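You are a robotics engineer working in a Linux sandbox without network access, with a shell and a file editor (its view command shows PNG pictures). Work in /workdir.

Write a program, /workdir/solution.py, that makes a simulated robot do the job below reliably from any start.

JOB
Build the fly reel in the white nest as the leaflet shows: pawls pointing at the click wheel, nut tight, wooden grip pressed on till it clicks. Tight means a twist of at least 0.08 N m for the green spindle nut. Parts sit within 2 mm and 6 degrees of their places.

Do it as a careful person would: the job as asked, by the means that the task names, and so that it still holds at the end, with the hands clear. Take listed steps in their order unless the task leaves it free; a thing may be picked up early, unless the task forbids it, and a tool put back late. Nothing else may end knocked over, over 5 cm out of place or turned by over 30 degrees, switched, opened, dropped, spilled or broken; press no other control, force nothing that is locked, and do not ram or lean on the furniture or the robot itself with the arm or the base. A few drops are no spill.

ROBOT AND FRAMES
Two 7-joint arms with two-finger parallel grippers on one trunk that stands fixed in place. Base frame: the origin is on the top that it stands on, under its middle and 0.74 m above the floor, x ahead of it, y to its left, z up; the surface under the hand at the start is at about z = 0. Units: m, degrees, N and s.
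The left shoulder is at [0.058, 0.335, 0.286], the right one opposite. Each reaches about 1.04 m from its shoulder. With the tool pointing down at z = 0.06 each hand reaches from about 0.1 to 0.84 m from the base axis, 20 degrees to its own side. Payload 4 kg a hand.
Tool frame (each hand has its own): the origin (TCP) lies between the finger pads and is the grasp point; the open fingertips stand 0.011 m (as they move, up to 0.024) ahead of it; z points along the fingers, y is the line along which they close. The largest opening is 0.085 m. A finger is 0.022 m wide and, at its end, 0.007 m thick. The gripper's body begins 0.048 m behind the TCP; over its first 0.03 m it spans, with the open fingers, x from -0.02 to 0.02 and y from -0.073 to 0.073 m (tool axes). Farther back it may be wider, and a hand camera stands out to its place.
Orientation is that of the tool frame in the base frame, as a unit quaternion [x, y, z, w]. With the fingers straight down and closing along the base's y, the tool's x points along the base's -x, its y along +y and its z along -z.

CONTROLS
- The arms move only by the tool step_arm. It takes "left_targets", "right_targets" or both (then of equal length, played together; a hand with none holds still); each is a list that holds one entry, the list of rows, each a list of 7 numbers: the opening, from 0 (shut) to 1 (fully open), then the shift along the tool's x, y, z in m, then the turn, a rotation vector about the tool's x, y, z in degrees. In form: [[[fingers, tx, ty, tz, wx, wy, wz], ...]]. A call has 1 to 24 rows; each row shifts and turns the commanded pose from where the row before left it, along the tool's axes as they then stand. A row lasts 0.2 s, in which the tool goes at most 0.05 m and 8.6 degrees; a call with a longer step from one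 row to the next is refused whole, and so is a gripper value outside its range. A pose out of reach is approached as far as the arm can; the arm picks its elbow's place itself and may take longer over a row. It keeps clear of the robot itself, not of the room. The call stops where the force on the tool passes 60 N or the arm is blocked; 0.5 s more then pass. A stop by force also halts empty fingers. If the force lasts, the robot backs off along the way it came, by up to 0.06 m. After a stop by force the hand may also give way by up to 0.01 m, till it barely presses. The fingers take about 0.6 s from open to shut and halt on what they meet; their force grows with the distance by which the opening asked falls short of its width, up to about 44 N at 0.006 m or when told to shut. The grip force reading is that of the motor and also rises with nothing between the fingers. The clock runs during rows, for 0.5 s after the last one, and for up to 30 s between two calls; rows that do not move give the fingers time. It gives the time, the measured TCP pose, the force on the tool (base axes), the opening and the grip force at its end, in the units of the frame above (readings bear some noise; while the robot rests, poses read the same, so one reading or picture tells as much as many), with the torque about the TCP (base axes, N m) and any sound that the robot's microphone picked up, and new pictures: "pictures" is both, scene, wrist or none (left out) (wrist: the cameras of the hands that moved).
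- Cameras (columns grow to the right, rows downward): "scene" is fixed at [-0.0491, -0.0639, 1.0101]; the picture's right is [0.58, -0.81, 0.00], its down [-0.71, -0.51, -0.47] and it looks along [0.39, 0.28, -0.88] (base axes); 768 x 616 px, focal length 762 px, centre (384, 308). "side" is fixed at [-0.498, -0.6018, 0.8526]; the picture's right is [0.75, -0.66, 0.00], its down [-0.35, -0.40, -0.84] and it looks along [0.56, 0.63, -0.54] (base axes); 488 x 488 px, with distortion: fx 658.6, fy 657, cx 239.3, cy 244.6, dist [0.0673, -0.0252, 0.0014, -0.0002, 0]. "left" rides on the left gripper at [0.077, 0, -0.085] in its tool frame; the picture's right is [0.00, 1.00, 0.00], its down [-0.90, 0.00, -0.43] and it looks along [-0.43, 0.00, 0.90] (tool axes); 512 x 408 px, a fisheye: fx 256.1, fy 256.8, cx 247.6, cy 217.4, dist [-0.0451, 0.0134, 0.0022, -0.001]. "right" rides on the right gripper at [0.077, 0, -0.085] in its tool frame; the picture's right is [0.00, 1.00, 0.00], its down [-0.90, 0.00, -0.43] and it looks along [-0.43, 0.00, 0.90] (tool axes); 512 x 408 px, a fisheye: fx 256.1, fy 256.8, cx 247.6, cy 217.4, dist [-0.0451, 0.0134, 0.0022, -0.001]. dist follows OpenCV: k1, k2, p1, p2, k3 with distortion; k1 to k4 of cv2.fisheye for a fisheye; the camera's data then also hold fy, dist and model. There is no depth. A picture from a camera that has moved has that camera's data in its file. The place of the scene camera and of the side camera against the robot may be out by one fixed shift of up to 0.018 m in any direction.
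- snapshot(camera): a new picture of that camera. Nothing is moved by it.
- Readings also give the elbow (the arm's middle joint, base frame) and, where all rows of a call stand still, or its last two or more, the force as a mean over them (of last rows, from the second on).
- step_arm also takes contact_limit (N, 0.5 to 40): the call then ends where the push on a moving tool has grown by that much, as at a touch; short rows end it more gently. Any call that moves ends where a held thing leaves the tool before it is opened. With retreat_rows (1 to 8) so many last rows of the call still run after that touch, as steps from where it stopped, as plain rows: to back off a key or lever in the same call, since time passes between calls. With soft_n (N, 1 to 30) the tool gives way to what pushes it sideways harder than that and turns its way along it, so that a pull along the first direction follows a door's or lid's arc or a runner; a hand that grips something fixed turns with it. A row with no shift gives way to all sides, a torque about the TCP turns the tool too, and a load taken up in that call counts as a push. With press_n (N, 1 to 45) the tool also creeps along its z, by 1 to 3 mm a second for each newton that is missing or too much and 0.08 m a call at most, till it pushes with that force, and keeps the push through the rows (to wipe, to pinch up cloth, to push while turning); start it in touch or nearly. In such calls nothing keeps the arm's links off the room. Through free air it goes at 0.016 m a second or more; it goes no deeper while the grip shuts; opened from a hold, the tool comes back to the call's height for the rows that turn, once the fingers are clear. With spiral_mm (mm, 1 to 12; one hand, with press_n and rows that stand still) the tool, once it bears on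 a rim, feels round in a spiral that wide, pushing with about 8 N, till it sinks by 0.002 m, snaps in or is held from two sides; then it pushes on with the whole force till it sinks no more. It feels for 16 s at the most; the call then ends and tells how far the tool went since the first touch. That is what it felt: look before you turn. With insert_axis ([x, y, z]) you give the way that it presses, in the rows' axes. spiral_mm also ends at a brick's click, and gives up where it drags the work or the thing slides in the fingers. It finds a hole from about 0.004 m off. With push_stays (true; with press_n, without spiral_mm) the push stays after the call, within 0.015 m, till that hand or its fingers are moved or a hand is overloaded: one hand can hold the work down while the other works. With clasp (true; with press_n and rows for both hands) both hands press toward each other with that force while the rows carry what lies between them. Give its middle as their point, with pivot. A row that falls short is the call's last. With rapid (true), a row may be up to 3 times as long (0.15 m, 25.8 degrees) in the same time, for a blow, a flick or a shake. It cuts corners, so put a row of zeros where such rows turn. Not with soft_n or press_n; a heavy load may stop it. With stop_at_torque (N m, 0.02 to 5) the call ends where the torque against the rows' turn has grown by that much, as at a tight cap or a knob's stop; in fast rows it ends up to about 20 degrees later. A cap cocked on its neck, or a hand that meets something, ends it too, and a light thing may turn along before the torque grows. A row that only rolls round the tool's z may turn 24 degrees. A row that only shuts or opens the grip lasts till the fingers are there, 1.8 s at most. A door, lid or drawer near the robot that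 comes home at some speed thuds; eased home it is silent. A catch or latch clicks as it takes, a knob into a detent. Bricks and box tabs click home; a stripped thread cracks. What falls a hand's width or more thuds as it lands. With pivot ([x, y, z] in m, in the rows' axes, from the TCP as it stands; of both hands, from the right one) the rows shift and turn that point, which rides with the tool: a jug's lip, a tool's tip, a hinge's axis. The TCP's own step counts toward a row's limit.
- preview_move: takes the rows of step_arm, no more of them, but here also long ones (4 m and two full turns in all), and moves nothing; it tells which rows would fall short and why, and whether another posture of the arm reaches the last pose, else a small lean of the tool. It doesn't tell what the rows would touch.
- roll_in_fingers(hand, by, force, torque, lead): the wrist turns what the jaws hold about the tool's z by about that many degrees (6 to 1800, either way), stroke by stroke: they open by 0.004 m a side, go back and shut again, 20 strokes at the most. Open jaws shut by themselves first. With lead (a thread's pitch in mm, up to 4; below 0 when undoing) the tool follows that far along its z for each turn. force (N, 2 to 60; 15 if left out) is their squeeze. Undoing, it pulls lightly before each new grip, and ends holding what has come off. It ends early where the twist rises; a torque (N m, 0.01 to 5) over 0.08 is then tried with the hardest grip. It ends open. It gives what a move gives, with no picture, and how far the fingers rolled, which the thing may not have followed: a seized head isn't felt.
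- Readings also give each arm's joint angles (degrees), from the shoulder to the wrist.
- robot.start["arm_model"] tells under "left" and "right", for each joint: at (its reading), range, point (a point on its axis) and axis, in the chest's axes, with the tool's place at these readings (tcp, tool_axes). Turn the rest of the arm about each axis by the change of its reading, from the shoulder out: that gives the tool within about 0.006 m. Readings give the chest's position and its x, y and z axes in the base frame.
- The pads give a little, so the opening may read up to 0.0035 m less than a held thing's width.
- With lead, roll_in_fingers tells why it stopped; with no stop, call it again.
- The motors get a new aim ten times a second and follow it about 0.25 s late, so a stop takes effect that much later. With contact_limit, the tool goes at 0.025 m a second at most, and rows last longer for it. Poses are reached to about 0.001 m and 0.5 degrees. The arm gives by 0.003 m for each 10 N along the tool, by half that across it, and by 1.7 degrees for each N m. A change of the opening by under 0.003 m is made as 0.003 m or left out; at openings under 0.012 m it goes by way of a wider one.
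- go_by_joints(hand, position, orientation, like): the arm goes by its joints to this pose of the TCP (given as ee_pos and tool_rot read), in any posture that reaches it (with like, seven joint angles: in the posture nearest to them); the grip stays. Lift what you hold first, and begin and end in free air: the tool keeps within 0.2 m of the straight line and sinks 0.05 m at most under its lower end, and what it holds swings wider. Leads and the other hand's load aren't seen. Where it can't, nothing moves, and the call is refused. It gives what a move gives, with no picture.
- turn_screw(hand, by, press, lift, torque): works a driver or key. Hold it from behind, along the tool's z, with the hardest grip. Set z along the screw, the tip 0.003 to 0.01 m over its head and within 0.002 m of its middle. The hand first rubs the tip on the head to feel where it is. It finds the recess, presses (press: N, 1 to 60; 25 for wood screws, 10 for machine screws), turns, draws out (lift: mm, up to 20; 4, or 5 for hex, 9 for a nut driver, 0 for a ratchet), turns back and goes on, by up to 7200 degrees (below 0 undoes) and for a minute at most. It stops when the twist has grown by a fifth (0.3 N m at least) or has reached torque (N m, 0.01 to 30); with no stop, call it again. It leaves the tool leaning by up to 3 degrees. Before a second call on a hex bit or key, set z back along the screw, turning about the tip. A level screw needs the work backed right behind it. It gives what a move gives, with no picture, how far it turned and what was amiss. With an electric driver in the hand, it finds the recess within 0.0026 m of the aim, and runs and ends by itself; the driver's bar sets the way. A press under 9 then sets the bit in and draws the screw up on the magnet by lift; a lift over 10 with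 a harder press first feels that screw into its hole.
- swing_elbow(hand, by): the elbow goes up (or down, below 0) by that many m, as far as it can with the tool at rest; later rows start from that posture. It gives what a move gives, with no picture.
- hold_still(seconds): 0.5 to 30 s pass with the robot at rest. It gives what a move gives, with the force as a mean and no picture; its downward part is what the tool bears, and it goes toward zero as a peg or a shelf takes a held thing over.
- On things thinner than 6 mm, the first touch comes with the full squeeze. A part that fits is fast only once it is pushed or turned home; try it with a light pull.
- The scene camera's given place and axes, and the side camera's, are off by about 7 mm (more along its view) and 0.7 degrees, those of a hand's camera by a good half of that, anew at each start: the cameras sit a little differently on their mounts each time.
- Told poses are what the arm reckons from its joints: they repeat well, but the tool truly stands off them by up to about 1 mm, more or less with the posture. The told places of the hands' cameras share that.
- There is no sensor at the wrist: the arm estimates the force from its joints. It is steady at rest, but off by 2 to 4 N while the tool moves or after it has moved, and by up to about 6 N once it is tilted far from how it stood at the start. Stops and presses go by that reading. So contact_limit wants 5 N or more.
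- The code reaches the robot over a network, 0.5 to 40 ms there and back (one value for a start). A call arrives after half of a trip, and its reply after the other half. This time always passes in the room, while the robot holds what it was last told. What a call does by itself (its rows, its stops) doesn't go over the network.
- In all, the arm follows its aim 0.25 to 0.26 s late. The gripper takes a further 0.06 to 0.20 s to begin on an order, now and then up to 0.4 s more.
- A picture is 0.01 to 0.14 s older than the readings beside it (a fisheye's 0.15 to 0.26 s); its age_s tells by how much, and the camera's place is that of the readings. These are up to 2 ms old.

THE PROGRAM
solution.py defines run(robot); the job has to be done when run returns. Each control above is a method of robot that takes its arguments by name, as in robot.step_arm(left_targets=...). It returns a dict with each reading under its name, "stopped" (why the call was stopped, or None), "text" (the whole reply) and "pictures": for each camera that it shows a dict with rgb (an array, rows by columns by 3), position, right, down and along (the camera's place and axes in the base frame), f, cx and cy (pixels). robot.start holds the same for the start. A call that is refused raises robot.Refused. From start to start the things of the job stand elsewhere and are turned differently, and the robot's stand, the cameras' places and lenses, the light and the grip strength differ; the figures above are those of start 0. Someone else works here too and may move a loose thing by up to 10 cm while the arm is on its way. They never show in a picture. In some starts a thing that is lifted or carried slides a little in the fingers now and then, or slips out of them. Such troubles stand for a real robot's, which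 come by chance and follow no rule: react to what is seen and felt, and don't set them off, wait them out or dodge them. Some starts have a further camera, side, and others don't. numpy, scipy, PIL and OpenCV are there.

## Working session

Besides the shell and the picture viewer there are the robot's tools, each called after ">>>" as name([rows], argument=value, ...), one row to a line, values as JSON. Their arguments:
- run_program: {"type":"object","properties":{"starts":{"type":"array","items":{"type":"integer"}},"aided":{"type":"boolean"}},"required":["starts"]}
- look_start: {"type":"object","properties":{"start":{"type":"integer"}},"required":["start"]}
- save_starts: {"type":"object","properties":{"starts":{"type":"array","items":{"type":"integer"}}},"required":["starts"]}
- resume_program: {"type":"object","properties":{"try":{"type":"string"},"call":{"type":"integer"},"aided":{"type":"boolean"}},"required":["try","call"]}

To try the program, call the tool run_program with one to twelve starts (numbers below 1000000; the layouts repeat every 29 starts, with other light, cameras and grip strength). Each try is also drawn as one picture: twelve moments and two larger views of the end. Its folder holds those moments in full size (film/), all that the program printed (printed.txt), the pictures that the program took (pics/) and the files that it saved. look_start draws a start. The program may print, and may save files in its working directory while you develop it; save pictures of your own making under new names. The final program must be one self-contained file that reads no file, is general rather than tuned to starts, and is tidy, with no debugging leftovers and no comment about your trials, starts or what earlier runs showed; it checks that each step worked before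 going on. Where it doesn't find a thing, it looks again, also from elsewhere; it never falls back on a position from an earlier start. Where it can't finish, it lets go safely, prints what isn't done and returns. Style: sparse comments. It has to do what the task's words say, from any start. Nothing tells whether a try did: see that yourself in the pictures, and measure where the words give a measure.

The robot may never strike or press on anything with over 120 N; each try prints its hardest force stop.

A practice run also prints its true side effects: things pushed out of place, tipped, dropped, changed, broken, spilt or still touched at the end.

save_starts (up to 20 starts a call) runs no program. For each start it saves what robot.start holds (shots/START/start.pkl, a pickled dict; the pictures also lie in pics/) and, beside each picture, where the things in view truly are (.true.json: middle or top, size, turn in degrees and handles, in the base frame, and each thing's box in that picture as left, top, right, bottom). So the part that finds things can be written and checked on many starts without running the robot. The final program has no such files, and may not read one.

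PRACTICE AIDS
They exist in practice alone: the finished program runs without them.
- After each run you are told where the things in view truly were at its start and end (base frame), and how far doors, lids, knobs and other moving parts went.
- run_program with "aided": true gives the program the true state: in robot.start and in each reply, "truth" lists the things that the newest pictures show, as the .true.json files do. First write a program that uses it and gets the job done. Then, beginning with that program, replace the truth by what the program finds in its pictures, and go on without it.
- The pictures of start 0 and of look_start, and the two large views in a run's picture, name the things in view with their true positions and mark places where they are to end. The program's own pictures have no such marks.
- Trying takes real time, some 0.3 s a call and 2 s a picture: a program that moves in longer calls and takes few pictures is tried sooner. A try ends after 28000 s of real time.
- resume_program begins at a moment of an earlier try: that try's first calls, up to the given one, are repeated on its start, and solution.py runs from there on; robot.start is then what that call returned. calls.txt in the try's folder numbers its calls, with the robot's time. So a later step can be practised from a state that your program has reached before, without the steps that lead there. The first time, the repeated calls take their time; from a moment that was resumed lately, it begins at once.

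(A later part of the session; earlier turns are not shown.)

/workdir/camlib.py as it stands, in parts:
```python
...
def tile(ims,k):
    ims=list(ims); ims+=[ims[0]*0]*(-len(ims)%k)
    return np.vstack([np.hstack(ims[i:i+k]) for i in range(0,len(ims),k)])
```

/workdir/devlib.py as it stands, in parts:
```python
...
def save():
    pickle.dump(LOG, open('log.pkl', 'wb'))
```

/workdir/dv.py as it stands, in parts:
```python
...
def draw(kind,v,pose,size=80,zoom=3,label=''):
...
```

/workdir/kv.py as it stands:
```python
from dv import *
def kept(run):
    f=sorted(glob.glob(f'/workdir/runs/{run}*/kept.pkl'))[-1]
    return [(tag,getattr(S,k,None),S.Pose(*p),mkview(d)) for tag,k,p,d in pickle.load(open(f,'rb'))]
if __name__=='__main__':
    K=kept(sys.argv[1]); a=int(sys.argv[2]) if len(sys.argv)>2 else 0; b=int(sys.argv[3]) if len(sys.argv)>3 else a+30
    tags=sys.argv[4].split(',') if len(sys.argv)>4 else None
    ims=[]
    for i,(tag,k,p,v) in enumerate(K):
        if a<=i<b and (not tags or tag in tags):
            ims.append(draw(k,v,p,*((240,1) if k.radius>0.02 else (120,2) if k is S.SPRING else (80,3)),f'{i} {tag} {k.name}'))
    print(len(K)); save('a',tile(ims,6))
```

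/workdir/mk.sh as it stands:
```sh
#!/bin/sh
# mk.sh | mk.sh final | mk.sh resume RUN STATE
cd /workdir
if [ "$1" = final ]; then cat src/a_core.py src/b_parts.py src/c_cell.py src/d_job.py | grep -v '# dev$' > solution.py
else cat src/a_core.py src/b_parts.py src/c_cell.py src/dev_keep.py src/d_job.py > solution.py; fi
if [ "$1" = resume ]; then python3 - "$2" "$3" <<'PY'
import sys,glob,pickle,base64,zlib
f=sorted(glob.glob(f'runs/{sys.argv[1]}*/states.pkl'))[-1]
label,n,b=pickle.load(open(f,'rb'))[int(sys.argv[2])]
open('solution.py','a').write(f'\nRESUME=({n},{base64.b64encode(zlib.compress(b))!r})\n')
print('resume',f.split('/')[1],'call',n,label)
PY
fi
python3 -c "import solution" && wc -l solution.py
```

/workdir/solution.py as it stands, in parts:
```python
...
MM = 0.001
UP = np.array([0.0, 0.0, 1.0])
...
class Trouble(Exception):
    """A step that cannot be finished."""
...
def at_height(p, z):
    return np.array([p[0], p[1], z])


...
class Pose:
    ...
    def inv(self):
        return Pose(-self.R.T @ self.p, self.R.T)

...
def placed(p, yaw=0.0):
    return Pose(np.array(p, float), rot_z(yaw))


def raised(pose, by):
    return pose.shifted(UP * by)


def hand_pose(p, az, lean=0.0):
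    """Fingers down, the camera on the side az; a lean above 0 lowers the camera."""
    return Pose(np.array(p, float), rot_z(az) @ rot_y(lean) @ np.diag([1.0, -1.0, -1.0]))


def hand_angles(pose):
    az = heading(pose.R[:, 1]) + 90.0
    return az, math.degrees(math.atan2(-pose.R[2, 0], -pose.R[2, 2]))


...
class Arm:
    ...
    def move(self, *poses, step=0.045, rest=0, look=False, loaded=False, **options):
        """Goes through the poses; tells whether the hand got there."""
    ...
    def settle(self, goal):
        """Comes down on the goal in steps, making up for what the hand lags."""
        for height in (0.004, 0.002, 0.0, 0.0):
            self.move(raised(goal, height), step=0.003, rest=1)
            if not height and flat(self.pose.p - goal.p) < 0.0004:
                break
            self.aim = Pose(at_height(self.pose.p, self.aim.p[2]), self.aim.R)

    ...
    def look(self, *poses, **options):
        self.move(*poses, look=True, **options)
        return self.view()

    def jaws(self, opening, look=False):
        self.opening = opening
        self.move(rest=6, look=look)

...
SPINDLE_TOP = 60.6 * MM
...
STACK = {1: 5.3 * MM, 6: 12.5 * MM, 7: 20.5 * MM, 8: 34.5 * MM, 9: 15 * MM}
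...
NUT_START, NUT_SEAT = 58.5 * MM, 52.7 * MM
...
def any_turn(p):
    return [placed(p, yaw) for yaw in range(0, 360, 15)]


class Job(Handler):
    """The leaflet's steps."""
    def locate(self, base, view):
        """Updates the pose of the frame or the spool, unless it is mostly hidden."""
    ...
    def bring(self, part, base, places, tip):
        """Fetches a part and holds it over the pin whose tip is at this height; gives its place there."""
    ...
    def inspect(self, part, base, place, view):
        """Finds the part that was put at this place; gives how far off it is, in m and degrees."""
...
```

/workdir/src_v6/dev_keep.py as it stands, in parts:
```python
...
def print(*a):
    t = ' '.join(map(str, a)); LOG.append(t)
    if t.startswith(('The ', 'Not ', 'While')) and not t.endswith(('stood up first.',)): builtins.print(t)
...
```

>>> run_program(starts=[76,81,82,83,85,86,65,70], aided=true)

```text
start 76: the program ran to its end; ended at 1131 s after 514 calls; force stops 0; side effects: none; picture: runs/052_start76/film.png
truly, at the start (base frame, m): fly reel frame middle [0.239, 0.301, 0.031], turned -166.0 degrees; bronze click wheel middle [0.243, 0.063, 0.004], turned -96.0 degrees; red pawl middle [0.115, -0.005, 0.004], turned -174.0 degrees; pawl spring middle [0.099, -0.192, 0.004], turned 123.0 degrees; small spool bearing middle [0.212, 0.392, 0.004], turned -120.0 degrees; red pawl middle [0.111, -0.066, 0.004], turned 20.0 degrees; pawl spring middle [0.187, 0.143, 0.004], turned -92.0 degrees; small spool bearing middle [0.455, -0.035, 0.004], turned -6.0 degrees; brass bearing spacer middle [0.212, 0.205, 0.007], turned 32.0 degrees; fly reel spool middle [0.362, -0.055, 0.02], turned -160.0 degrees; green spindle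 nut middle [0.095, 0.158, 0.007], turned 75.0 degrees; wooden grip middle [0.27, -0.108, 0.007], turned 89.0 degrees; care kit leaflet middle [0.514, 0.673, 0.133], turned -86.0 degrees; knurled rotor nut middle [0.409, -0.242, 0.007], turned -86.0 degrees; care kit case middle [0.26, 0.609, 0.012], turned -86.0 degrees; fly reel leaflet middle [0.616, 0.119, 0.133], turned -86.0 degrees
truly, at the end (base frame, m): fly reel frame middle [0.352, 0.098, 0.037], turned -85.0 degrees; bronze click wheel middle [0.344, 0.098, 0.015], turned -105.0 degrees; pawl spring middle [0.345, 0.129, 0.014], turned 95.0 degrees; small spool bearing middle [0.344, 0.098, 0.045], turned -129.0 degrees; pawl spring middle [0.343, 0.066, 0.014], turned -85.0 degrees; small spool bearing middle [0.344, 0.098, 0.023], turned 0.0 degrees; brass bearing spacer middle [0.344, 0.098, 0.034], turned 3.0 degrees; fly reel spool middle [0.344, 0.098, 0.041], turned -85.0 degrees; green spindle nut middle [0.403, 0.094, 0.044], turned 12.0 degrees; wooden grip middle [0.27, -0.108, 0.007], turned 89.0 degrees; orange wax stick middle [0.13, 0.797, 0.028], turned -86.0 degrees; gear brush middle [0.062, 0.772, 0.045], turned -86.0 degrees; green cleaner flask middle [0.058, 0.827, 0.04], turned -86.0 degrees; yellow grease jar middle [0.066, 0.713, 0.021], turned -86.0 degrees; pink swab carton middle [0.072, 0.638, 0.031], turned -86.0 degrees; care kit leaflet middle [0.514, 0.673, 0.133], turned -86.0 degrees
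The bearing once more: it had to be moved first.
The nut once more: it fell off the spindle.
The nut once more: it lay elsewhere.
The nut once more: it fell off the spindle.
The nut once more: it was not where it had been seen.
The nut once more: it seemed to lie out of reach.
The nut once more: it lay elsewhere.
The nut once more: it seemed to lie out of reach.
The nut once more: it was not where it had been seen.
Not done: the nut lies out of reach. Still to fit: nut, grip
The verdict: 11 seen; frame z 0.037 tilt 0 odd: [('green spindle nut', np.float64(63.0), 0, 162), ('wooden grip', np.float64(192.1), 0, 86)]

start 81: the program ran to its end; ended at 789 s after 300 calls; force stops 0; side effects: none; picture: runs/052_start81/film.png
truly, at the start (base frame, m): fly reel frame middle [0.195, 0.287, 0.031], turned -106.0 degrees; bronze click wheel middle [0.233, -0.055, 0.004], turned 40.0 degrees; red pawl middle [0.094, -0.028, 0.004], turned -138.0 degrees; pawl spring middle [0.15, 0.056, 0.004], turned 78.0 degrees; small spool bearing middle [0.407, 0.173, 0.004], turned -119.0 degrees; red pawl middle [0.239, -0.195, 0.004], turned 96.0 degrees; pawl spring middle [0.442, 0.08, 0.004], turned -177.0 degrees; small spool bearing middle [0.427, 0.305, 0.004], turned -111.0 degrees; brass bearing spacer middle [0.188, 0.016, 0.007], turned 124.0 degrees; fly reel spool middle [0.346, -0.099, 0.02], turned 124.0 degrees; green spindle nut middle [0.128, 0.149, 0.007], turned -132.0 degrees; wooden grip middle [0.201, 0.173, 0.013], turned -63.0 degrees; fly reel leaflet middle [0.576, 0.086, 0.133], turned -91.0 degrees; care kit leaflet middle [0.532, 0.658, 0.133], turned -92.0 degrees; care kit case middle [0.272, 0.619, 0.012], turned -92.0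 degrees; knurled rotor nut middle [0.334, -0.242, 0.007], turned -92.0 degrees
truly, at the end (base frame, m): fly reel frame middle [0.312, 0.103, 0.037], turned -91.0 degrees; bronze click wheel middle [0.304, 0.103, 0.015], turned 55.0 degrees; red pawl middle [0.304, 0.124, 0.014], turned 90.0 degrees; pawl spring middle [0.308, 0.134, 0.014], turned 90.0 degrees; small spool bearing middle [0.304, 0.103, 0.023], turned -135.0 degrees; red pawl middle [0.304, 0.082, 0.014], turned -93.0 degrees; pawl spring middle [0.3, 0.072, 0.014], turned -91.0 degrees; small spool bearing middle [0.304, 0.103, 0.045], turned -157.0 degrees; brass bearing spacer middle [0.304, 0.103, 0.034], turned 152.0 degrees; fly reel spool middle [0.304, 0.103, 0.041], turned -92.0 degrees; green spindle nut middle [0.304, 0.103, 0.066], turned -149.0 degrees; wooden grip middle [0.303, 0.065, 0.062], turned -79.0 degrees; orange wax stick middle [0.162, 0.819, 0.028], turned -92.0 degrees; gear brush middle [0.092, 0.801, 0.045], turned -92.0 degrees; green cleaner flask middle [0.093, 0.857, 0.04], turned -92.0 degrees; yellow grease jar middle [0.09, 0.742, 0.021], turned -92.0 degrees
The pawl once more: it had to be moved first.
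The spring once more: it had to be moved first.
The fly reel is built.
The verdict: 11 seen; frame z 0.037 tilt 0 odd: []

start 82: the program ran to its end; ended at 741 s after 301 calls; force stops 0; side effects: none; picture: runs/052_start82/film.png
truly, at the start (base frame, m): fly reel frame middle [0.467, 0.229, 0.031], turned 8.0 degrees; bronze click wheel middle [0.244, 0.024, 0.004], turned 173.0 degrees; red pawl middle [0.116, 0.053, 0.004], turned -112.0 degrees; pawl spring middle [0.182, 0.116, 0.004], turned 165.0 degrees; small spool bearing middle [0.495, 0.329, 0.004], turned 115.0 degrees; red pawl middle [0.246, -0.194, 0.004], turned -159.0 degrees; pawl spring middle [0.312, -0.105, 0.004], turned -141.0 degrees; small spool bearing middle [0.199, -0.066, 0.004], turned 175.0 degrees; brass bearing spacer middle [0.278, 0.216, 0.007], turned 102.0 degrees; fly reel spool middle [0.406, -0.075, 0.02], turned 179.0 degrees; green spindle nut middle [0.346, 0.219, 0.007], turned -97.0 degrees; wooden grip middle [0.305, 0.021, 0.007], turned 160.0 degrees; knurled rotor nut middle [0.372, -0.245, 0.007], turned -97.0 degrees; fly reel leaflet middle [0.645, 0.07, 0.133], turned -97.0 degrees; winged drag nut middle [0.416, -0.301, 0.01], turned -97.0 degrees; rusty bearing middle [0.302, -0.237, 0.006], turned -97.0 degrees
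truly, at the end (base frame, m): fly reel frame middle [0.38, 0.101, 0.037], turned -96.0 degrees; bronze click wheel middle [0.372, 0.102, 0.015], turned -163.0 degrees; red pawl middle [0.37, 0.082, 0.014], turned -97.0 degrees; pawl spring middle [0.365, 0.072, 0.014], turned -96.0 degrees; small spool bearing middle [0.372, 0.102, 0.045], turned 77.0 degrees; red pawl middle [0.375, 0.123, 0.014], turned 83.0 degrees; pawl spring middle [0.379, 0.133, 0.014], turned 84.0 degrees; small spool bearing middle [0.372, 0.102, 0.023], turned -161.0 degrees; brass bearing spacer middle [0.372, 0.102, 0.034], turned 95.0 degrees; fly reel spool middle [0.372, 0.102, 0.041], turned -96.0 degrees; green spindle nut middle [0.372, 0.102, 0.066], turned -101.0 degrees; wooden grip middle [0.368, 0.064, 0.061], turned -157.0 degrees; gear brush middle [0.226, 0.816, 0.045], turned -97.0 degrees; green cleaner flask middle [0.233, 0.872, 0.04], turned -97.0 degrees; orange wax stick middle [0.298, 0.828, 0.028], turned -97.0 degrees; yellow grease jar middle [0.219, 0.758, 0.021], turned -97.0 degrees
The grip once more: it had to be moved first.
The fly reel is built.
The verdict: 11 seen; frame z 0.037 tilt 0 odd: []

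start 83: the program ran to its end; ended at 307 s after 122 calls; force stops 0; side effects: none; picture: runs/052_start83/film.png
truly, at the start (base frame, m): fly reel frame middle [0.279, 0.595, 0.031], turned -95.0 degrees; bronze click wheel middle [0.135, 0.272, 0.004], turned 71.0 degrees; red pawl middle [0.111, 0.139, 0.004], turned 175.0 degrees; pawl spring middle [0.248, 0.055, 0.004], turned 159.0 degrees; small spool bearing middle [0.274, 0.423, 0.004], turned 156.0 degrees; red pawl middle [0.127, 0.101, 0.004], turned -142.0 degrees; pawl spring middle [0.015, 0.192, 0.004], turned -38.0 degrees; small spool bearing middle [0.378, 0.425, 0.004], turned 176.0 degrees; brass bearing spacer middle [0.167, 0.545, 0.007], turned -148.0 degrees; fly reel spool middle [0.365, 0.143, 0.02], turned -77.0 degrees; green spindle nut middle [0.188, 0.263, 0.007], turned 177.0 degrees; wooden grip middle [0.191, 0.459, 0.007], turned -66.0 degrees; knurled rotor nut middle [0.306, -0.007, 0.007], turned -90.0 degrees; winged drag nut middle [0.356, -0.058, 0.01], turned -90.0 degrees; bearing retainer middle [0.286, -0.067, 0.005], turned -90.0 degrees; rusty bearing middle [0.236, -0.007, 0.006], turned -90.0 degrees
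truly, at the end (base frame, m): fly reel frame middle [0.276, 0.337, 0.037], turned -91.0 degrees; bronze click wheel middle [0.268, 0.338, 0.016], turned 70.0 degrees; red pawl middle [0.268, 0.317, 0.014], turned -90.0 degrees; pawl spring middle [0.248, 0.055, 0.004], turned 159.0 degrees; small spool bearing middle [0.274, 0.423, 0.004], turned 156.0 degrees; red pawl middle [0.127, 0.101, 0.004], turned -142.0 degrees; pawl spring middle [0.015, 0.192, 0.004], turned -38.0 degrees; small spool bearing middle [0.378, 0.425, 0.004], turned 176.0 degrees; brass bearing spacer middle [0.167, 0.545, 0.007], turned -148.0 degrees; fly reel spool middle [0.365, 0.143, 0.02], turned -77.0 degrees; green spindle nut middle [0.188, 0.263, 0.007], turned 177.0 degrees; wooden grip middle [0.191, 0.459, 0.007], turned -66.0 degrees; care kit case middle [0.228, 0.853, 0.012], turned -90.0 degrees; white oiler middle [0.042, 0.829, 0.04], turned -90.0 degrees; bearing tube middle [0.042, 0.776, 0.029], turned -90.0 degrees; care kit leaflet middle [0.487, 0.896, 0.133], turned -90.0 degrees
The click wheel once more: it had to be moved first.
The pawl once more: it seemed to lie out of reach.
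Not done: the pawl lies out of reach. Still to fit: pawl, spring, spring, bearing, spacer, bearing, spool, nut, grip
The verdict: 11 seen; frame z 0.037 tilt 0 odd: [('pawl spring', np.float64(251.7), 70.0, 0), ('small spool bearing', np.float64(88.1), 0, 0), ('red pawl', np.float64(257.1), 51.0, 0), ('pawl spring', np.float64(273.6), 53.0, 0), ('small spool bearing', np.float64(142.1), 0, 0), ('brass bearing spacer', np.float64(232.7), 0, 0), ('fly reel spool', np.float64(218.0), 14.0, 0), ('green spindle nut', np.float64(124.0), 0, 0), ('wooden grip', np.float64(185.5), 0, 86)]

start 85: the program ran to its end; ended at 840 s after 329 calls; force stops 0; side effects: none; picture: runs/052_start85/film.png
truly, at the start (base frame, m): fly reel frame middle [0.355, 0.239, 0.031], turned 64.0 degrees; bronze click wheel middle [0.249, -0.032, 0.004], turned -133.0 degrees; red pawl middle [0.19, -0.071, 0.004], turned 150.0 degrees; pawl spring middle [0.199, 0.156, 0.004], turned -150.0 degrees; small spool bearing middle [0.146, 0.326, 0.004], turned 32.0 degrees; red pawl middle [0.088, -0.14, 0.004], turned -140.0 degrees; pawl spring middle [0.161, -0.119, 0.004], turned 150.0 degrees; small spool bearing middle [0.118, -0.01, 0.004], turned 101.0 degrees; brass bearing spacer middle [0.096, 0.261, 0.007], turned -68.0 degrees; fly reel spool middle [0.357, -0.137, 0.02], turned -76.0 degrees; green spindle nut middle [0.237, 0.226, 0.007], turned -27.0 degrees; wooden grip middle [0.094, 0.14, 0.007], turned 120.0 degrees; fly reel leaflet middle [0.558, 0.067, 0.133], turned -89.0 degrees; knurled rotor nut middle [0.327, -0.253, 0.007], turned -90.0 degrees; winged drag nut middle [0.377, -0.303, 0.01], turned -90.0 degrees; rusty bearing middle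 [0.257, -0.253, 0.006], turned -90.0 degrees
truly, at the end (base frame, m): fly reel frame middle [0.296, 0.092, 0.037], turned -90.0 degrees; bronze click wheel middle [0.287, 0.092, 0.015], turned -117.0 degrees; red pawl middle [0.288, 0.072, 0.014], turned -90.0 degrees; pawl spring middle [0.284, 0.062, 0.014], turned -90.0 degrees; small spool bearing middle [0.288, 0.093, 0.045], turned 3.0 degrees; red pawl middle [0.288, 0.114, 0.014], turned 90.0 degrees; pawl spring middle [0.291, 0.124, 0.014], turned 91.0 degrees; small spool bearing middle [0.288, 0.092, 0.023], turned 146.0 degrees; brass bearing spacer middle [0.288, 0.093, 0.034], turned -93.0 degrees; fly reel spool middle [0.288, 0.092, 0.041], turned -88.0 degrees; green spindle nut middle [0.288, 0.092, 0.066], turned -44.0 degrees; wooden grip middle [0.289, 0.054, 0.061], turned 89.0 degrees; orange wax stick middle [0.13, 0.804, 0.028], turned -90.0 degrees; gear brush middle [0.06, 0.785, 0.045], turned -90.0 degrees; green cleaner flask middle [0.06, 0.841, 0.04], turned -90.0 degrees; yellow grease jar middle [0.06, 0.726, 0.021], turned -90.0 degrees
The spring once more: the fingers did not get it.
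The spacer once more: it was not where it had been seen.
The bearing once more: it had to be moved first.
The fly reel is built.
The verdict: 11 seen; frame z 0.037 tilt 0 odd: []

start 86: the program ran to its end; ended at 765 s after 318 calls; force stops 0; side effects: none; picture: runs/052_start86/film.png
truly, at the start (base frame, m): fly reel frame middle [0.291, 0.276, 0.031], turned 68.0 degrees; bronze click wheel middle [0.13, -0.027, 0.004], turned 19.0 degrees; red pawl middle [0.177, -0.04, 0.004], turned 42.0 degrees; pawl spring middle [0.074, 0.125, 0.004], turned 22.0 degrees; small spool bearing middle [0.164, 0.202, 0.004], turned 61.0 degrees; red pawl middle [0.163, -0.208, 0.004], turned -155.0 degrees; pawl spring middle [0.392, 0.011, 0.004], turned 122.0 degrees; small spool bearing middle [0.285, 0.013, 0.004], turned 166.0 degrees; brass bearing spacer middle [0.124, -0.124, 0.007], turned 67.0 degrees; fly reel spool middle [0.303, -0.139, 0.02], turned 73.0 degrees; green spindle nut middle [0.067, 0.046, 0.007], turned -88.0 degrees; wooden grip middle [0.167, 0.03, 0.007], turned -138.0 degrees; fly reel leaflet middle [0.515, 0.132, 0.133], turned -83.0 degrees; knurled rotor nut middle [0.324, -0.239, 0.007], turned -83.0 degrees; winged drag nut middle [0.38, -0.282, 0.01], turned -83.0 degrees; bearing retainer middle [0.311, -0.301, 0.005], turned -83.0 degrees
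truly, at the end (base frame, m): fly reel frame middle [0.252, 0.1, 0.037], turned -82.0 degrees; bronze click wheel middle [0.244, 0.098, 0.016], turned 87.0 degrees; red pawl middle [0.247, 0.078, 0.014], turned -82.0 degrees; pawl spring middle [0.244, 0.067, 0.014], turned -82.0 degrees; small spool bearing middle [0.164, 0.202, 0.004], turned 61.0 degrees; red pawl middle [0.241, 0.119, 0.014], turned 97.0 degrees; pawl spring middle [0.243, 0.129, 0.014], turned 98.0 degrees; small spool bearing middle [0.244, 0.098, 0.023], turned 174.0 degrees; brass bearing spacer middle [0.244, 0.099, 0.034], turned 90.0 degrees; fly reel spool middle [0.303, -0.139, 0.02], turned 73.0 degrees; green spindle nut middle [0.067, 0.046, 0.007], turned -88.0 degrees; wooden grip middle [0.167, 0.03, 0.007], turned -138.0 degrees; care kit leaflet middle [0.389, 0.681, 0.133], turned -83.0 degrees; orange wax stick middle [0.0, 0.787, 0.028], turned -83.0 degrees; scrap tray middle [0.226, -0.556, 0.011], turned -83.0 degrees; care kit case middle [0.138, 0.605, 0.012], turned -83.0 degrees
The pawl once more: it slid in the fingers.
The spring once more: it had to be moved first.
The spacer once more: it is not on the spindle.
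The spacer once more: it lay elsewhere.
The spacer once more: it lay elsewhere.
The spacer once more: it lay elsewhere.
The spacer once more: it lay elsewhere.
The spacer once more: it could not be gripped.
Not done: the spacer lies out of reach. Still to fit: spacer, bearing, spool, nut, grip
The verdict: 11 seen; frame z 0.037 tilt 0 odd: [('small spool bearing', np.float64(131.9), 0, 0), ('fly reel spool', np.float64(246.0), 155.0, 0), ('green spindle nut', np.float64(194.0), 0, 0), ('wooden grip', np.float64(103.5), 0, 86)]

start 65: the program ran to its end; ended at 774 s after 320 calls; force stops 0; side effects: none; picture: runs/052_start65/film.png
truly, at the start (base frame, m): fly reel frame middle [0.32, 0.416, 0.031], turned -124.0 degrees; bronze click wheel middle [0.227, 0.087, 0.004], turned -159.0 degrees; red pawl middle [0.113, -0.016, 0.004], turned 95.0 degrees; pawl spring middle [0.449, 0.144, 0.004], turned 163.0 degrees; small spool bearing middle [0.231, 0.218, 0.004], turned 13.0 degrees; red pawl middle [0.108, -0.064, 0.004], turned -150.0 degrees; pawl spring middle [0.216, 0.01, 0.004], turned -59.0 degrees; small spool bearing middle [0.137, 0.298, 0.004], turned 24.0 degrees; brass bearing spacer middle [0.181, 0.248, 0.007], turned 70.0 degrees; fly reel spool middle [0.401, -0.042, 0.02], turned 15.0 degrees; green spindle nut middle [0.449, 0.207, 0.007], turned -84.0 degrees; wooden grip middle [0.276, 0.085, 0.007], turned 175.0 degrees; knurled rotor nut middle [0.372, -0.151, 0.007], turned -90.0 degrees; rusty bearing middle [0.302, -0.151, 0.006], turned -90.0 degrees; winged drag nut middle [0.422, -0.201, 0.01], turned -90.0 degrees; fly reel leaflet middle [0.606, 0.194, 0.133], turned -90.0 degrees
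truly, at the end (base frame, m): fly reel frame middle [0.34, 0.195, 0.037], turned -90.0 degrees; bronze click wheel middle [0.332, 0.195, 0.015], turned -129.0 degrees; red pawl middle [0.332, 0.216, 0.014], turned 89.0 degrees; pawl spring middle [0.329, 0.164, 0.014], turned -89.0 degrees; small spool bearing middle [0.332, 0.195, 0.023], turned -1.0 degrees; red pawl middle [0.333, 0.174, 0.014], turned -91.0 degrees; pawl spring middle [0.336, 0.226, 0.014], turned 90.0 degrees; small spool bearing middle [0.333, 0.195, 0.045], turned 24.0 degrees; brass bearing spacer middle [0.332, 0.195, 0.034], turned 56.0 degrees; fly reel spool middle [0.332, 0.194, 0.041], turned -90.0 degrees; green spindle nut middle [0.332, 0.194, 0.066], turned -67.0 degrees; wooden grip middle [0.333, 0.156, 0.062], turned -180.0 degrees; gear brush middle [0.101, 0.886, 0.045], turned -90.0 degrees; pink swab carton middle [0.102, 0.752, 0.031], turned -90.0 degrees; yellow grease jar middle [0.102, 0.827, 0.021], turned -90.0 degrees; white oiler middle [0.102, 0.684, 0.04], turned -90.0 degrees
The pawl once more: it had to be moved first.
The bearing once more: it had to be moved first.
The grip once more: it had to be moved first.
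The fly reel is built.
The verdict: 11 seen; frame z 0.037 tilt 0 odd: []

start 70: the program ran to its end; ended at 940 s after 372 calls; force stops 0; side effects: none; picture: runs/052_start70/film.png
truly, at the start (base frame, m): fly reel frame middle [0.342, 0.3, 0.031], turned -106.0 degrees; bronze click wheel middle [0.094, 0.013, 0.004], turned 15.0 degrees; red pawl middle [0.248, -0.139, 0.004], turned 141.0 degrees; pawl spring middle [0.156, 0.035, 0.004], turned 139.0 degrees; small spool bearing middle [0.24, 0.347, 0.004], turned 164.0 degrees; red pawl middle [0.083, -0.13, 0.004], turned -137.0 degrees; pawl spring middle [0.273, -0.016, 0.004], turned -180.0 degrees; small spool bearing middle [0.135, 0.12, 0.004], turned -109.0 degrees; brass bearing spacer middle [0.463, 0.137, 0.007], turned -150.0 degrees; fly reel spool middle [0.411, -0.087, 0.02], turned -172.0 degrees; green spindle nut middle [0.181, 0.09, 0.007], turned 26.0 degrees; wooden grip middle [0.237, 0.005, 0.007], turned 46.0 degrees; knurled rotor nut middle [0.359, -0.227, 0.007], turned -91.0 degrees; fly reel leaflet middle [0.585, 0.112, 0.133], turned -91.0 degrees; winged drag nut middle [0.408, -0.277, 0.01], turned -91.0 degrees; rusty bearing middle [0.289, -0.226, 0.006], turned -91.0 degrees
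truly, at the end (base frame, m): fly reel frame middle [0.332, 0.119, 0.037], turned -90.0 degrees; bronze click wheel middle [0.324, 0.119, 0.015], turned 61.0 degrees; red pawl middle [0.324, 0.14, 0.014], turned 89.0 degrees; pawl spring middle [0.32, 0.088, 0.014], turned -91.0 degrees; small spool bearing middle [0.324, 0.119, 0.045], turned 150.0 degrees; red pawl middle [0.324, 0.098, 0.014], turned -91.0 degrees; pawl spring middle [0.328, 0.15, 0.014], turned 89.0 degrees; small spool bearing middle [0.324, 0.119, 0.023], turned -124.0 degrees; brass bearing spacer middle [0.324, 0.119, 0.034], turned -133.0 degrees; fly reel spool middle [0.324, 0.119, 0.041], turned -91.0 degrees; green spindle nut middle [0.324, 0.119, 0.066], turned 59.0 degrees; wooden grip middle [0.324, 0.081, 0.062], turned 58.0 degrees; orange wax stick middle [0.174, 0.833, 0.028], turned -91.0 degrees; gear brush middle [0.104, 0.814, 0.045], turned -91.0 degrees; green cleaner flask middle [0.104, 0.87, 0.04], turned -91.0 degrees; yellow grease jar middle [0.103, 0.755, 0.021], turned -91.0 degrees
The click wheel once more: it had to be moved first.
The pawl once more: it lay elsewhere.
The spring once more: it slipped out of the fingers.
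The fly reel is built.
The verdict: 11 seen; frame z 0.037 tilt 0 odd: []
```

```bash
cd /workdir && awk '/== state [0-9]* spool/,0' runs/052_start76/log.txt | grep -v "unwound" | cut -c1-200 | head -56; echo =======; awk '/== state [0-9]* spacer/,0' runs/052_start86/log.txt | grep -v "unwound" | cut -c1-200 | head -16; echo ======; grep -v unwound runs/052_start83/log.txt | tail -n +5 | grep "stock\|state\|preview\|plan" | cut -c1-450
```

```text
== state 10 spool call 268
plan spool right [ 4. -0.] [79. -0.] [ 0.    0.   50.88] 23 0.2 [ 39.  44. -30.  88.  25.  54. -57.]
  seen [-0.06 -0.12] 0.2 0.94
  seen [-0.63  0.07] 0.0 0.81
  down [-0.11  0.11 -0.38] False [-1.7 -0.6 -1. ]
  closed 0.0237 0.71 [-0.2   0.07  0.26] 0.4
  carried 0.0237 0.58 [-0.17 -0.08 -0.  ] -0.4
  lowered [-0.4  -0.09  2.69] True [-0.4 -0.3  0.6] 
  placed [ 0.49 -0.34] -0.3 0.67
== state 11 nut call 280
plan nut right [105.  -0.] [78. -0.] [ 0.    0.   26.96] 22 0.0 [ 31.  47. -45.  87.  36.  62.  -7.]
  seen [ 0.24 -0.24] 0.0 0.52
  seen [ 0.17 -0.24] 0.0 0.38
  down [-0.21  0.7  -0.36] False [0.7 0.2 0. ]
  closed 0.0211 0.25 [ 0.04 -0.37  0.41] -0.0
  carried 0.0211 0.29 [0.12 0.   0.  ] 0.0
  base [-0.33  0.14] 0.32 0.52
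  settled [-0.31  0.32  3.75]
  placed [-0.67  3.52] 0.0 0.04
The nut once more: it fell off the spindle.
== state 12 nut call 296
stock 2 / 2 [('nut', 323, 59, 46, 0.74), ('grip', 270, -109, 0, 0.55)]
plan nut left [-6. -0.] [-0. -0.] [ 1.15  0.   26.2 ] 14 1.2 [  60.   15.   51.  116.   -1.   72. -148.]
  seen [-2.2   1.22] 96.0 0.55
The nut once more: it lay elsewhere.
== state 13 nut call 319
plan nut left [ 0. -0.] [ 4. -0.] [ 0.    0.   26.96] 22 0.0 [ 71.  29.  34. 117. -24.  41. -15.]
  seen [0.52 0.  ] 0.0 0.54
  seen [-0.11 -0.09] 0.0 0.51
  down [-0.48  0.22 -1.56] False [ 0.4 -0.5  0.4]
  closed 0.0211 0.35 [ 0.59 -0.21  1.21] 0.2
  carried 0.0211 0.42 [-0.85 -0.05  0.  ] -0.0
  base [ 2.47 -0.43] 2.18 0.68
  settled [0.53 0.24 3.95]
  placed [-3.86 -0.37] -0.0 0.04
The nut once more: it fell off the spindle.
== state 14 nut call 335
stock 2 / 2 [('nut', 429, 96, 0, 0.63), ('grip', 270, -108, 0, 0.52)]
plan nut right [178. -15.] [180. -15.] [-1.86  0.   27.28] 22 3.2 [ 23.  53. -66.  67.  47.  86.  99.]
The nut once more: it was not where it had been seen.
== state 15 nut call 357
stock 2 / 2 [('nut', 421, 72, 0, 0.58), ('grip', 270, -108, 0, 0.55)]
The nut once more: it seemed to lie out of reach.
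== state 16 nut call 375
stock 2 / 2 [('nut', 430, 97, 0, 0.68), ('grip', 270, -109, 0, 0.57)]
stock 2 / 2 [('nut', 432, 124, 0, 0.65), ('grip', 270, -109, 0, 0.57)]
plan nut left [182. -15.] [180. -15.] [-1.86  0.   27.28] 22 2.9 [  20.   17.   -5.  124.   16.   56. -156.]
  seen [-28.71 -28.5 ] -177.6 0.31
The nut once more: it lay elsewhere.
== state 17 nut call 416
The nut once more: it seemed to lie out of reach.
== state 18 nut call 416
stock 2 / 2 [('nut', 429, 96, 0, 0.64), ('grip', 270, -109, 0, 0.53)]
stock 2 / 2 [('nut', 432, 124, 0, 0.59), ('grip', 270, -109, 0, 0.53)]
plan nut right [166. -15.] [150. -15.] [ 1.15 -1.92 27.52] 14 7.4 [ 34.  28. -27.  64.  13.  90. -54.]
The nut once more: it was not where it had been seen.
=======
== state 9 spacer call 198
plan spacer left [225.  -0.] [248.  -0.] [ 0.   0.  27.2] 14 0.4 [  5.  37. -66. 130.  50.  46.  -9.]
  seen [0.44 0.85] 0.0 0.58
  seen [-0.26 -0.17] 0.0 0.45
  down [ 0.3   0.43 -0.2 ] False [-0.7 -1.1 -0.3]
  closed 0.0135 0.37 [-0.51 -0.61  0.14] -0.1
  carried 0.0135 0.39 [ 0.   -0.08 -0.  ] -0.0
  base [0.43 0.23] 0.0 0.33
  lowered [-0.22 -0.    2.34] True [ 0.2 -0.2  0.8] 
  base [0.08 0.22] 0.1 0.35
  placed [ 1. -0.] 0.0 0.17
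The spacer once more: it is not on the spindle.
== state 10 spacer call 210
stock 5 / 5 [('spoo', 303, -139, 0, 0.88), ('nut', 67, 46, 0, 0.6), ('spac', 242, 105, 26, 0.39), ('bear', 164, 201, 0, 0.98), ('grip', 168, 29, 0, 0.53)]
stock 5 / 5 [('spoo', 303, -140, 0, 0.96), ('nut', 67, 46, 0, 0.6), ('spac', 243, 106, 26, 0.45), ('bear', 164, 201, 0, 0.98), ('grip', 168, 29, 0, 0.53)]
plan spacer left [-46.  -0.] [-60.  -0.] [ 7.  -0.  25.5] 14 6.2 [  18.   18.   -8.  124.   16.   57. -157.]
======
plan frame left [130. -15.] [135. -15.] [ 1.36 -1.36 59.22] 8 1.5 [  16.   33.   72.  105.  -15.   76. -119.]
== state 1 click wheel call 59
plan click wheel right [-30.  15.] [-30.  15.] [ 1.59 -0.92 27.21] 23 2.6 [ 25.  33. -49.  63.  25.  93. -62.]
== state 2 click wheel call 76
plan click wheel right [-60.  -0.] [-60.  -0.] [ 0.    0.   25.68] 23 1.0 [  45.   53.  -36.   83.   17.   49. -109.]
== state 3 pawl call 89
plan pawl right [-33.  -0.] [65. -0.] [-3.63  1.69 28.7 ] 12 5.0 [  69.   68.  -18.   31.   16.   82. -138.]
== state 4 pawl call 101
== state 5 pawl call 101
stock 9 / 9 [('spoo', 365, 142, 0, 0.91), ('nut', 188, 262, 0, 0.62), ('spac', 168, 546, 0, 0.83), ('pawl', 125, 100, 0, 0.73), ('spri', 4, 177, 0, 0.76), ('spri', 253, 71, 0, 0.6), ('bear', 274, 422, 0, 0.98), ('bear', 378, 426, 0, 0.88), ('grip', 192, 459, 0, 0.56)]
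```

```bash
cd /workdir && python3 - <<'E'
from kv import *
ims=[]
for run,name,tn in (('052_start76','nut','green spindle nut'),('052_start86','spacer','brass bearing spacer')):
    K=kept(run)
    for i,(tag,k,p,v) in enumerate(K):
        if k.name==name and tag in('closed','hover','release','placed'):
            T={t['name']:t for t in v.truth or []}
            print(run,i,tag,(p.p*1000).round(1),(v.hand.p*1000).round(1),[(T[n]['centre'],T[n]['tilt']) for n in (tn,'fly reel spool') if n in T])
            ims.append(draw(k,v,p,120,2,f'{i} {tag}'))
save('a',tile(ims[:12],4))
E
```

```text
052_start76 79 closed [ 95.8 157.3   0. ] [ 95.7 157.7  26.5] [([0.095, 0.158, 0.007], 0), ([0.343, 0.1, 0.041], 0)]
052_start76 80 hover [344.   98.6  84.1] [344.   99.1 110.6] [([0.343, 0.1, 0.091], 0), ([0.343, 0.1, 0.041], 0)]
052_start76 82 release [343.6  99.4  68.2] [343.6 100.   94.8] [([0.343, 0.101, 0.076], 0), ([0.343, 0.1, 0.041], 0)]
052_start76 83 placed [344.7 102.6  64.5] [343.7  99.8  90.8] [([0.322, 0.061, 0.055], 0), ([0.344, 0.099, 0.041], 0)]
052_start76 93 closed [321.3  60.6  46. ] [320.7  60.8  71.8] [([0.322, 0.061, 0.055], 0), ([0.344, 0.098, 0.041], 1)]
052_start76 94 hover [342.5 100.   84.2] [342.7 100.2 110. ] [([0.344, 0.1, 0.093], 0), ([0.344, 0.098, 0.041], 0)]
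052_start76 96 release [344.1  97.7  68.3] [344.4  98.4  94.1] [([0.346, 0.098, 0.077], 0), ([0.344, 0.098, 0.041], 0)]
052_start76 97 placed [339.9  96.7  64.5] [343.8  97.9  89.5] [([0.404, 0.097, 0.043], 180), ([0.344, 0.098, 0.041], 0)]
052_start86 60 closed [ 124.8 -125.1    0. ] [ 125.3 -124.4   27.1] [([0.125, -0.125, 0.007], 0), ([0.303, -0.139, 0.02], 0)]
052_start86 61 hover [244.2  98.1  78.4] [244.3  98.9 105.5] [([0.244, 0.099, 0.085], 0), ([0.303, -0.139, 0.02], 0)]
052_start86 64 placed [244.8  98.   26.5] [243.9  98.5  99.7] [([0.244, 0.099, 0.034], 0), ([0.303, -0.139, 0.02], 0)]
```

View /workdir/v/a.png

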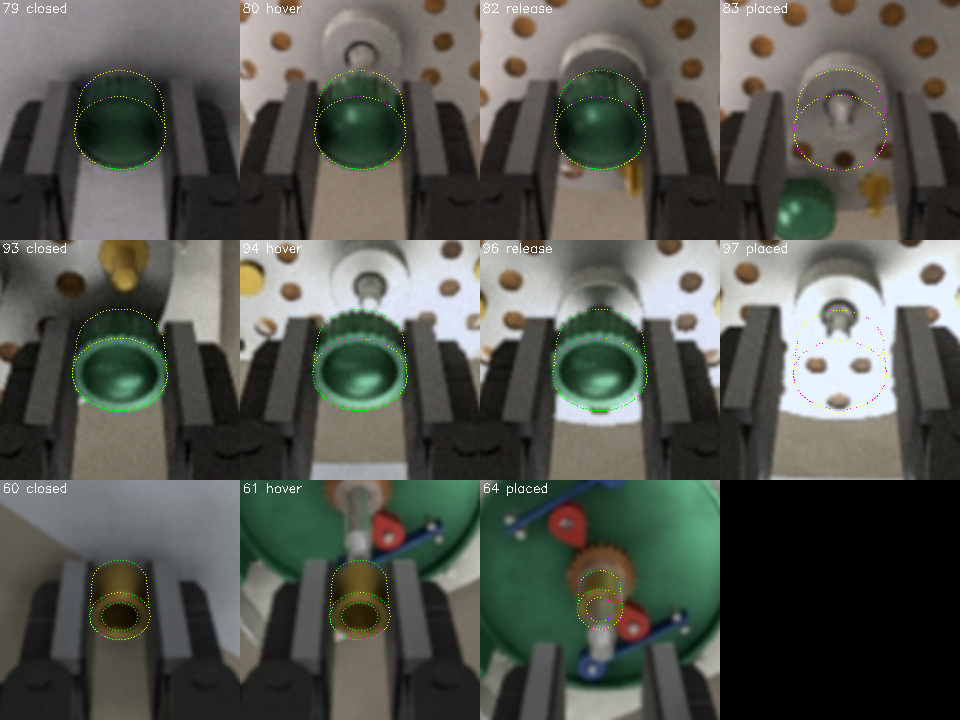

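```bash
cd /workdir && python3 - <<'E'
from kv import *
import re
for d in sorted(glob.glob('runs/0[45]*_start*')):
    if not os.path.exists(d+'/kept.pkl'): continue
    raw=pickle.load(open(d+'/kept.pkl','rb'))
    for i,(tag,k,p,v) in enumerate(raw):
        if tag=='release' and v.get('truth') and i+1<len(raw):
            T={t['name']:t for t in v['truth']}; T2={t['name']:t for t in raw[i+1][3]['truth']}
            try:
                n,s,n2,s2=[np.array(t[k]['centre'])*1000 for t in (T,T2) for k in ('green spindle nut','fly reel spool')]
            except KeyError: continue
            R=v['hand'][1]
            pw=lambda TT:[t['yaw'] for t in TT if t['name']=='red pawl']
            print(d[5:],'off',(n-s)[:2].round(),'z',n[2],'->',(n2-s2)[:2].round(),n2[2],'spool moved',(s2-s)[:2].round(),'seen snap',((raw[i+1][2][0]-p[0])@R*1000).round(1),pw(v['truth']),pw(raw[i+1][3]['truth']))
E
```

```text
045_start58 off [-1.  1.] z 76.0 -> [0. 0.] 72.0 spool moved [0. 0.] seen snap [ 0.3 -1.1  4.1] [-86.0, 96.0] [-86.0, 96.0]
045_start59 off [0. 0.] z 75.0 -> [0. 0.] 72.0 spool moved [0. 0.] seen snap [ 0.1 -0.4  3.6] [-92.0, 86.0] [-92.0, 86.0]
045_start60 off [1. 0.] z 76.0 -> [0. 0.] 72.0 spool moved [0. 0.] seen snap [ 0.5 -0.9  4.3] [84.0, -96.0] [84.0, -96.0]
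045_start61 off [0. 0.] z 76.0 -> [0. 0.] 72.0 spool moved [0. 0.] seen snap [ 0.4 -0.1  4. ] [-89.0, 94.0] [-89.0, 94.0]
045_start62 off [0. 0.] z 76.0 -> [0. 0.] 72.0 spool moved [0. 0.] seen snap [ 0.2 -0.1  3.7] [83.0, -96.0] [83.0, -96.0]
045_start63 off [ 0. -1.] z 75.0 -> [0. 0.] 72.0 spool moved [0. 0.] seen snap [ 1.1 -0.4  3.2] [93.0, -85.0] [93.0, -85.0]
045_start64 off [0. 0.] z 76.0 -> [0. 0.] 72.0 spool moved [0. 0.] seen snap [0.6 0.1 3.9] [86.0, -97.0] [86.0, -97.0]
047_start66 off [0. 0.] z 76.0 -> [0. 0.] 72.0 spool moved [0. 0.] seen snap [ 0.2 -0.1  4. ] [-95.0, 85.0] [-95.0, 85.0]
047_start68 off [0. 0.] z 76.0 -> [0. 0.] 72.0 spool moved [0. 0.] seen snap [-0.1  0.1  4.5] [-95.0, 85.0] [-95.0, 85.0]
047_start69 off [ 0. -1.] z 76.0 -> [0. 0.] 72.0 spool moved [0. 0.] seen snap [ 0.7 -0.7  4.4] [-92.0, 89.0] [-92.0, 89.0]
047_start71 off [0. 0.] z 76.0 -> [0. 0.] 72.0 spool moved [0. 0.] seen snap [0.3 0.1 4.5] [93.0, -89.0] [93.0, -89.0]
047_start72 off [0. 0.] z 76.0 -> [0. 0.] 72.0 spool moved [0. 0.] seen snap [0.  0.1 4.4] [-84.0, 95.0] [-84.0, 95.0]
051_start73 off [0. 0.] z 76.0 -> [0. 0.] 72.0 spool moved [0. 0.] seen snap [0.6 0.4 4.2] [-88.0, 94.0] [-88.0, 94.0]
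051_start74 off [0. 0.] z 76.0 -> [0. 0.] 72.0 spool moved [0. 0.] seen snap [ 0.4 -0.3  3.9] [-83.0, 94.0] [-83.0, 94.0]
051_start75 off [0. 0.] z 76.0 -> [0. 0.] 72.0 spool moved [0. 0.] seen snap [ 1.1 -0.2  4.3] [-92.0, 86.0] [-92.0, 86.0]
051_start77 off [0. 0.] z 76.0 -> [ 0. -1.] 72.0 spool moved [0. 0.] seen snap [-0.1 -0.3  3.8] [-86.0, 95.0] [-86.0, 95.0]
051_start78 off [0. 1.] z 76.0 -> [ 0. -1.] 72.0 spool moved [0. 0.] seen snap [0.4 1.1 3.7] [-92.0, 87.0] [-92.0, 87.0]
051_start79 off [-1.  1.] z 76.0 -> [-1.  0.] 72.0 spool moved [0. 1.] seen snap [0.7 0.2 3.8] [-89.0, 89.0] [-90.0, 94.0]
051_start80 off [0. 0.] z 76.0 -> [0. 0.] 72.0 spool moved [0. 1.] seen snap [0.7 0.  4.5] [85.0, -95.0] [85.0, -95.0]
052_start65 off [-1.  1.] z 76.0 -> [0. 0.] 72.0 spool moved [0. 0.] seen snap [ 0.1 -0.5  3.6] [89.0, -92.0] [89.0, -92.0]
052_start70 off [0. 0.] z 76.0 -> [0. 0.] 72.0 spool moved [0. 0.] seen snap [ 0.6 -0.5  4.6] [87.0, -92.0] [87.0, -92.0]
052_start76 off [0. 1.] z 76.0 -> [-22. -38.] 55.0 spool moved [ 1. -1.] seen snap [3.3 0.5 3.6] [-85.0, 93.0] [-86.0, 94.0]
052_start76 off [2. 0.] z 77.0 -> [60. -1.] 43.0 spool moved [0. 0.] seen snap [-4.3  0.6  3.8] [-86.0, 95.0] [-86.0, 95.0]
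052_start81 off [0. 0.] z 75.0 -> [0. 0.] 72.0 spool moved [0. 0.] seen snap [ 0.6 -0.   3.5] [90.0, -93.0] [90.0, -93.0]
052_start82 off [ 0. -1.] z 76.0 -> [0. 1.] 72.0 spool moved [-1. -1.] seen snap [-0.5 -0.6  3.5] [-98.0, 84.0] [-97.0, 84.0]
052_start85 off [ 0. -1.] z 76.0 -> [0. 0.] 72.0 spool moved [-1.  0.] seen snap [-0.4  0.3  4.1] [-91.0, 90.0] [-91.0, 90.0]
```

```bash
cd /workdir && cat > x_nut.py <<'E'

def put_nut(self, part):
    spool, below = self.built[-1], STACK[9]
    place = self.bring(part, spool, any_turn(UP * (NUT_START - below)), SPINDLE_TOP - below + 0.006)
    arm, on = self.grasp.arm, spool.pose @ place @ self.grasp.held.inv()
    def tr():
        T = arm.reply['truth']; g = lambda n: [t for t in T if t['name'] == n]
        n, s = g('green spindle nut')[0], g('fly reel spool')[0]
        return ((np.array(n['centre']) - s['centre']) * 1000).round().astype(int).tolist(), n['tilt'], (np.array(s['centre']) * 1000).round().astype(int).tolist(), [t['yaw'] - s['yaw'] for t in g('red pawl')]
    def release(off, h, room):
        goal = on @ placed([off[0] * MM, off[1] * MM, 0])
        arm.settle(raised(goal, h * MM))
        print('trial', off, h, 'at', (on.inv() @ arm.pose.p * 1000).round(2), arm.force, tr())
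        arm.opening = 0.0215 + room * MM
        for _ in range(3):
            arm.move(rest=1); print('     ', arm.width, tr())
        return tr()[0]
    def regrip():
        nonlocal on
        v = arm.look(on)
        self.inspect(part, spool, place, v); self.locate(spool, v)
        on = Pose(at_height((part.pose.p + spool.pose.p) / 2, on.p[2]), on.R)
        arm.settle(on); arm.jaws(0.0); on = Pose(at_height(arm.pose.p, on.p[2]), on.R)
        print('   regrip', (arm.pose.p - on.p) * 1000, arm.force, tr())
        az = hand_angles(on)[0]
        for a in (60, 120):
            arm.move(hand_pose(on.p + UP * 0.0005, az + a), loaded=True)
        for z in (1.5, 3, 5):
            arm.move(hand_pose(on.p + UP * z * MM, az + 120), rest=1, loaded=True); print('   up', z, arm.force, tr())
        if tr()[2][2] > 42: raise Trouble('still on')
        arm.move(hand_pose(on.p + UP * 0.012, az + 120), raised(on, 0.012))
    for off, h in (((-0.7, 0), 3.5), ((0, 0.8), 3.5), ((0, -1.2), 3.5), ((0, 1.6), 3.0), ((0, -2.0), 2.5), ((1.2, 0), 3.0), ((-1.6, 0), 2.5), ((2.0, 0), 2.5)):
        r = release(off, h, 3.3)
        if abs(r[0]) + abs(r[1]) > 8: raise Trouble('fell')
        regrip()
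    raise Trouble('end')
Job.put_nut = put_nut
Job.withdraw = lambda self: None
E
./mk.sh resume 052_start76 11 && cat x_nut.py >> solution.py
```

```text
resume 052_start76 call 280 nut
1714 solution.py
```

>>> resume_program(try="052_start76", call=280, aided=true)

```text
start 76: the program ran to its end; ended at 607 s after 51 calls; force stops 0; side effects: none; picture: runs/053_start76/film.png
truly, at the start (base frame, m): fly reel frame middle [0.239, 0.301, 0.031], turned -166.0 degrees; bronze click wheel middle [0.243, 0.063, 0.004], turned -96.0 degrees; red pawl middle [0.115, -0.005, 0.004], turned -174.0 degrees; pawl spring middle [0.099, -0.192, 0.004], turned 123.0 degrees; small spool bearing middle [0.212, 0.392, 0.004], turned -120.0 degrees; red pawl middle [0.111, -0.066, 0.004], turned 20.0 degrees; pawl spring middle [0.187, 0.143, 0.004], turned -92.0 degrees; small spool bearing middle [0.455, -0.035, 0.004], turned -6.0 degrees; brass bearing spacer middle [0.212, 0.205, 0.007], turned 32.0 degrees; fly reel spool middle [0.362, -0.055, 0.02], turned -160.0 degrees; green spindle nut middle [0.095, 0.158, 0.007], turned 75.0 degrees; wooden grip middle [0.27, -0.108, 0.007], turned 89.0 degrees; care kit leaflet middle [0.514, 0.673, 0.133], turned -86.0 degrees; knurled rotor nut middle [0.409, -0.242, 0.007], turned -86.0 degrees; care kit case middle [0.26, 0.609, 0.012], turned -86.0 degrees; fly reel leaflet middle [0.616, 0.119, 0.133], turned -86.0 degrees
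truly, at the end (base frame, m): fly reel frame middle [0.35, 0.099, 0.037], turned -85.0 degrees; bronze click wheel middle [0.342, 0.098, 0.016], turned -105.0 degrees; red pawl middle [0.344, 0.077, 0.014], turned -83.0 degrees; pawl spring middle [0.343, 0.129, 0.014], turned 95.0 degrees; small spool bearing middle [0.342, 0.098, 0.045], turned -128.0 degrees; pawl spring middle [0.341, 0.067, 0.014], turned -84.0 degrees; small spool bearing middle [0.343, 0.098, 0.023], turned 0.0 degrees; brass bearing spacer middle [0.342, 0.098, 0.034], turned 3.0 degrees; fly reel spool middle [0.342, 0.098, 0.041], turned -84.0 degrees; green spindle nut middle [0.161, 0.361, 0.007], turned 38.0 degrees; wooden grip middle [0.27, -0.108, 0.007], turned 89.0 degrees; fly reel leaflet middle [0.616, 0.119, 0.133], turned -86.0 degrees; orange wax stick middle [0.13, 0.797, 0.028], turned -86.0 degrees; gear brush middle [0.062, 0.772, 0.045], turned -86.0 degrees; rusty bearing middle [0.339, -0.248, 0.006], turned -86.0 degrees; knurled rotor nut middle [0.409, -0.242, 0.007], turned -86.0 degrees
Not done: fell. Still to fit: nut, grip
The verdict: 11 seen; frame z 0.037 tilt 0 odd: [('green spindle nut', np.float64(6.0), 0, 0), ('wooden grip', np.float64(192.9), 0, 86)]
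```

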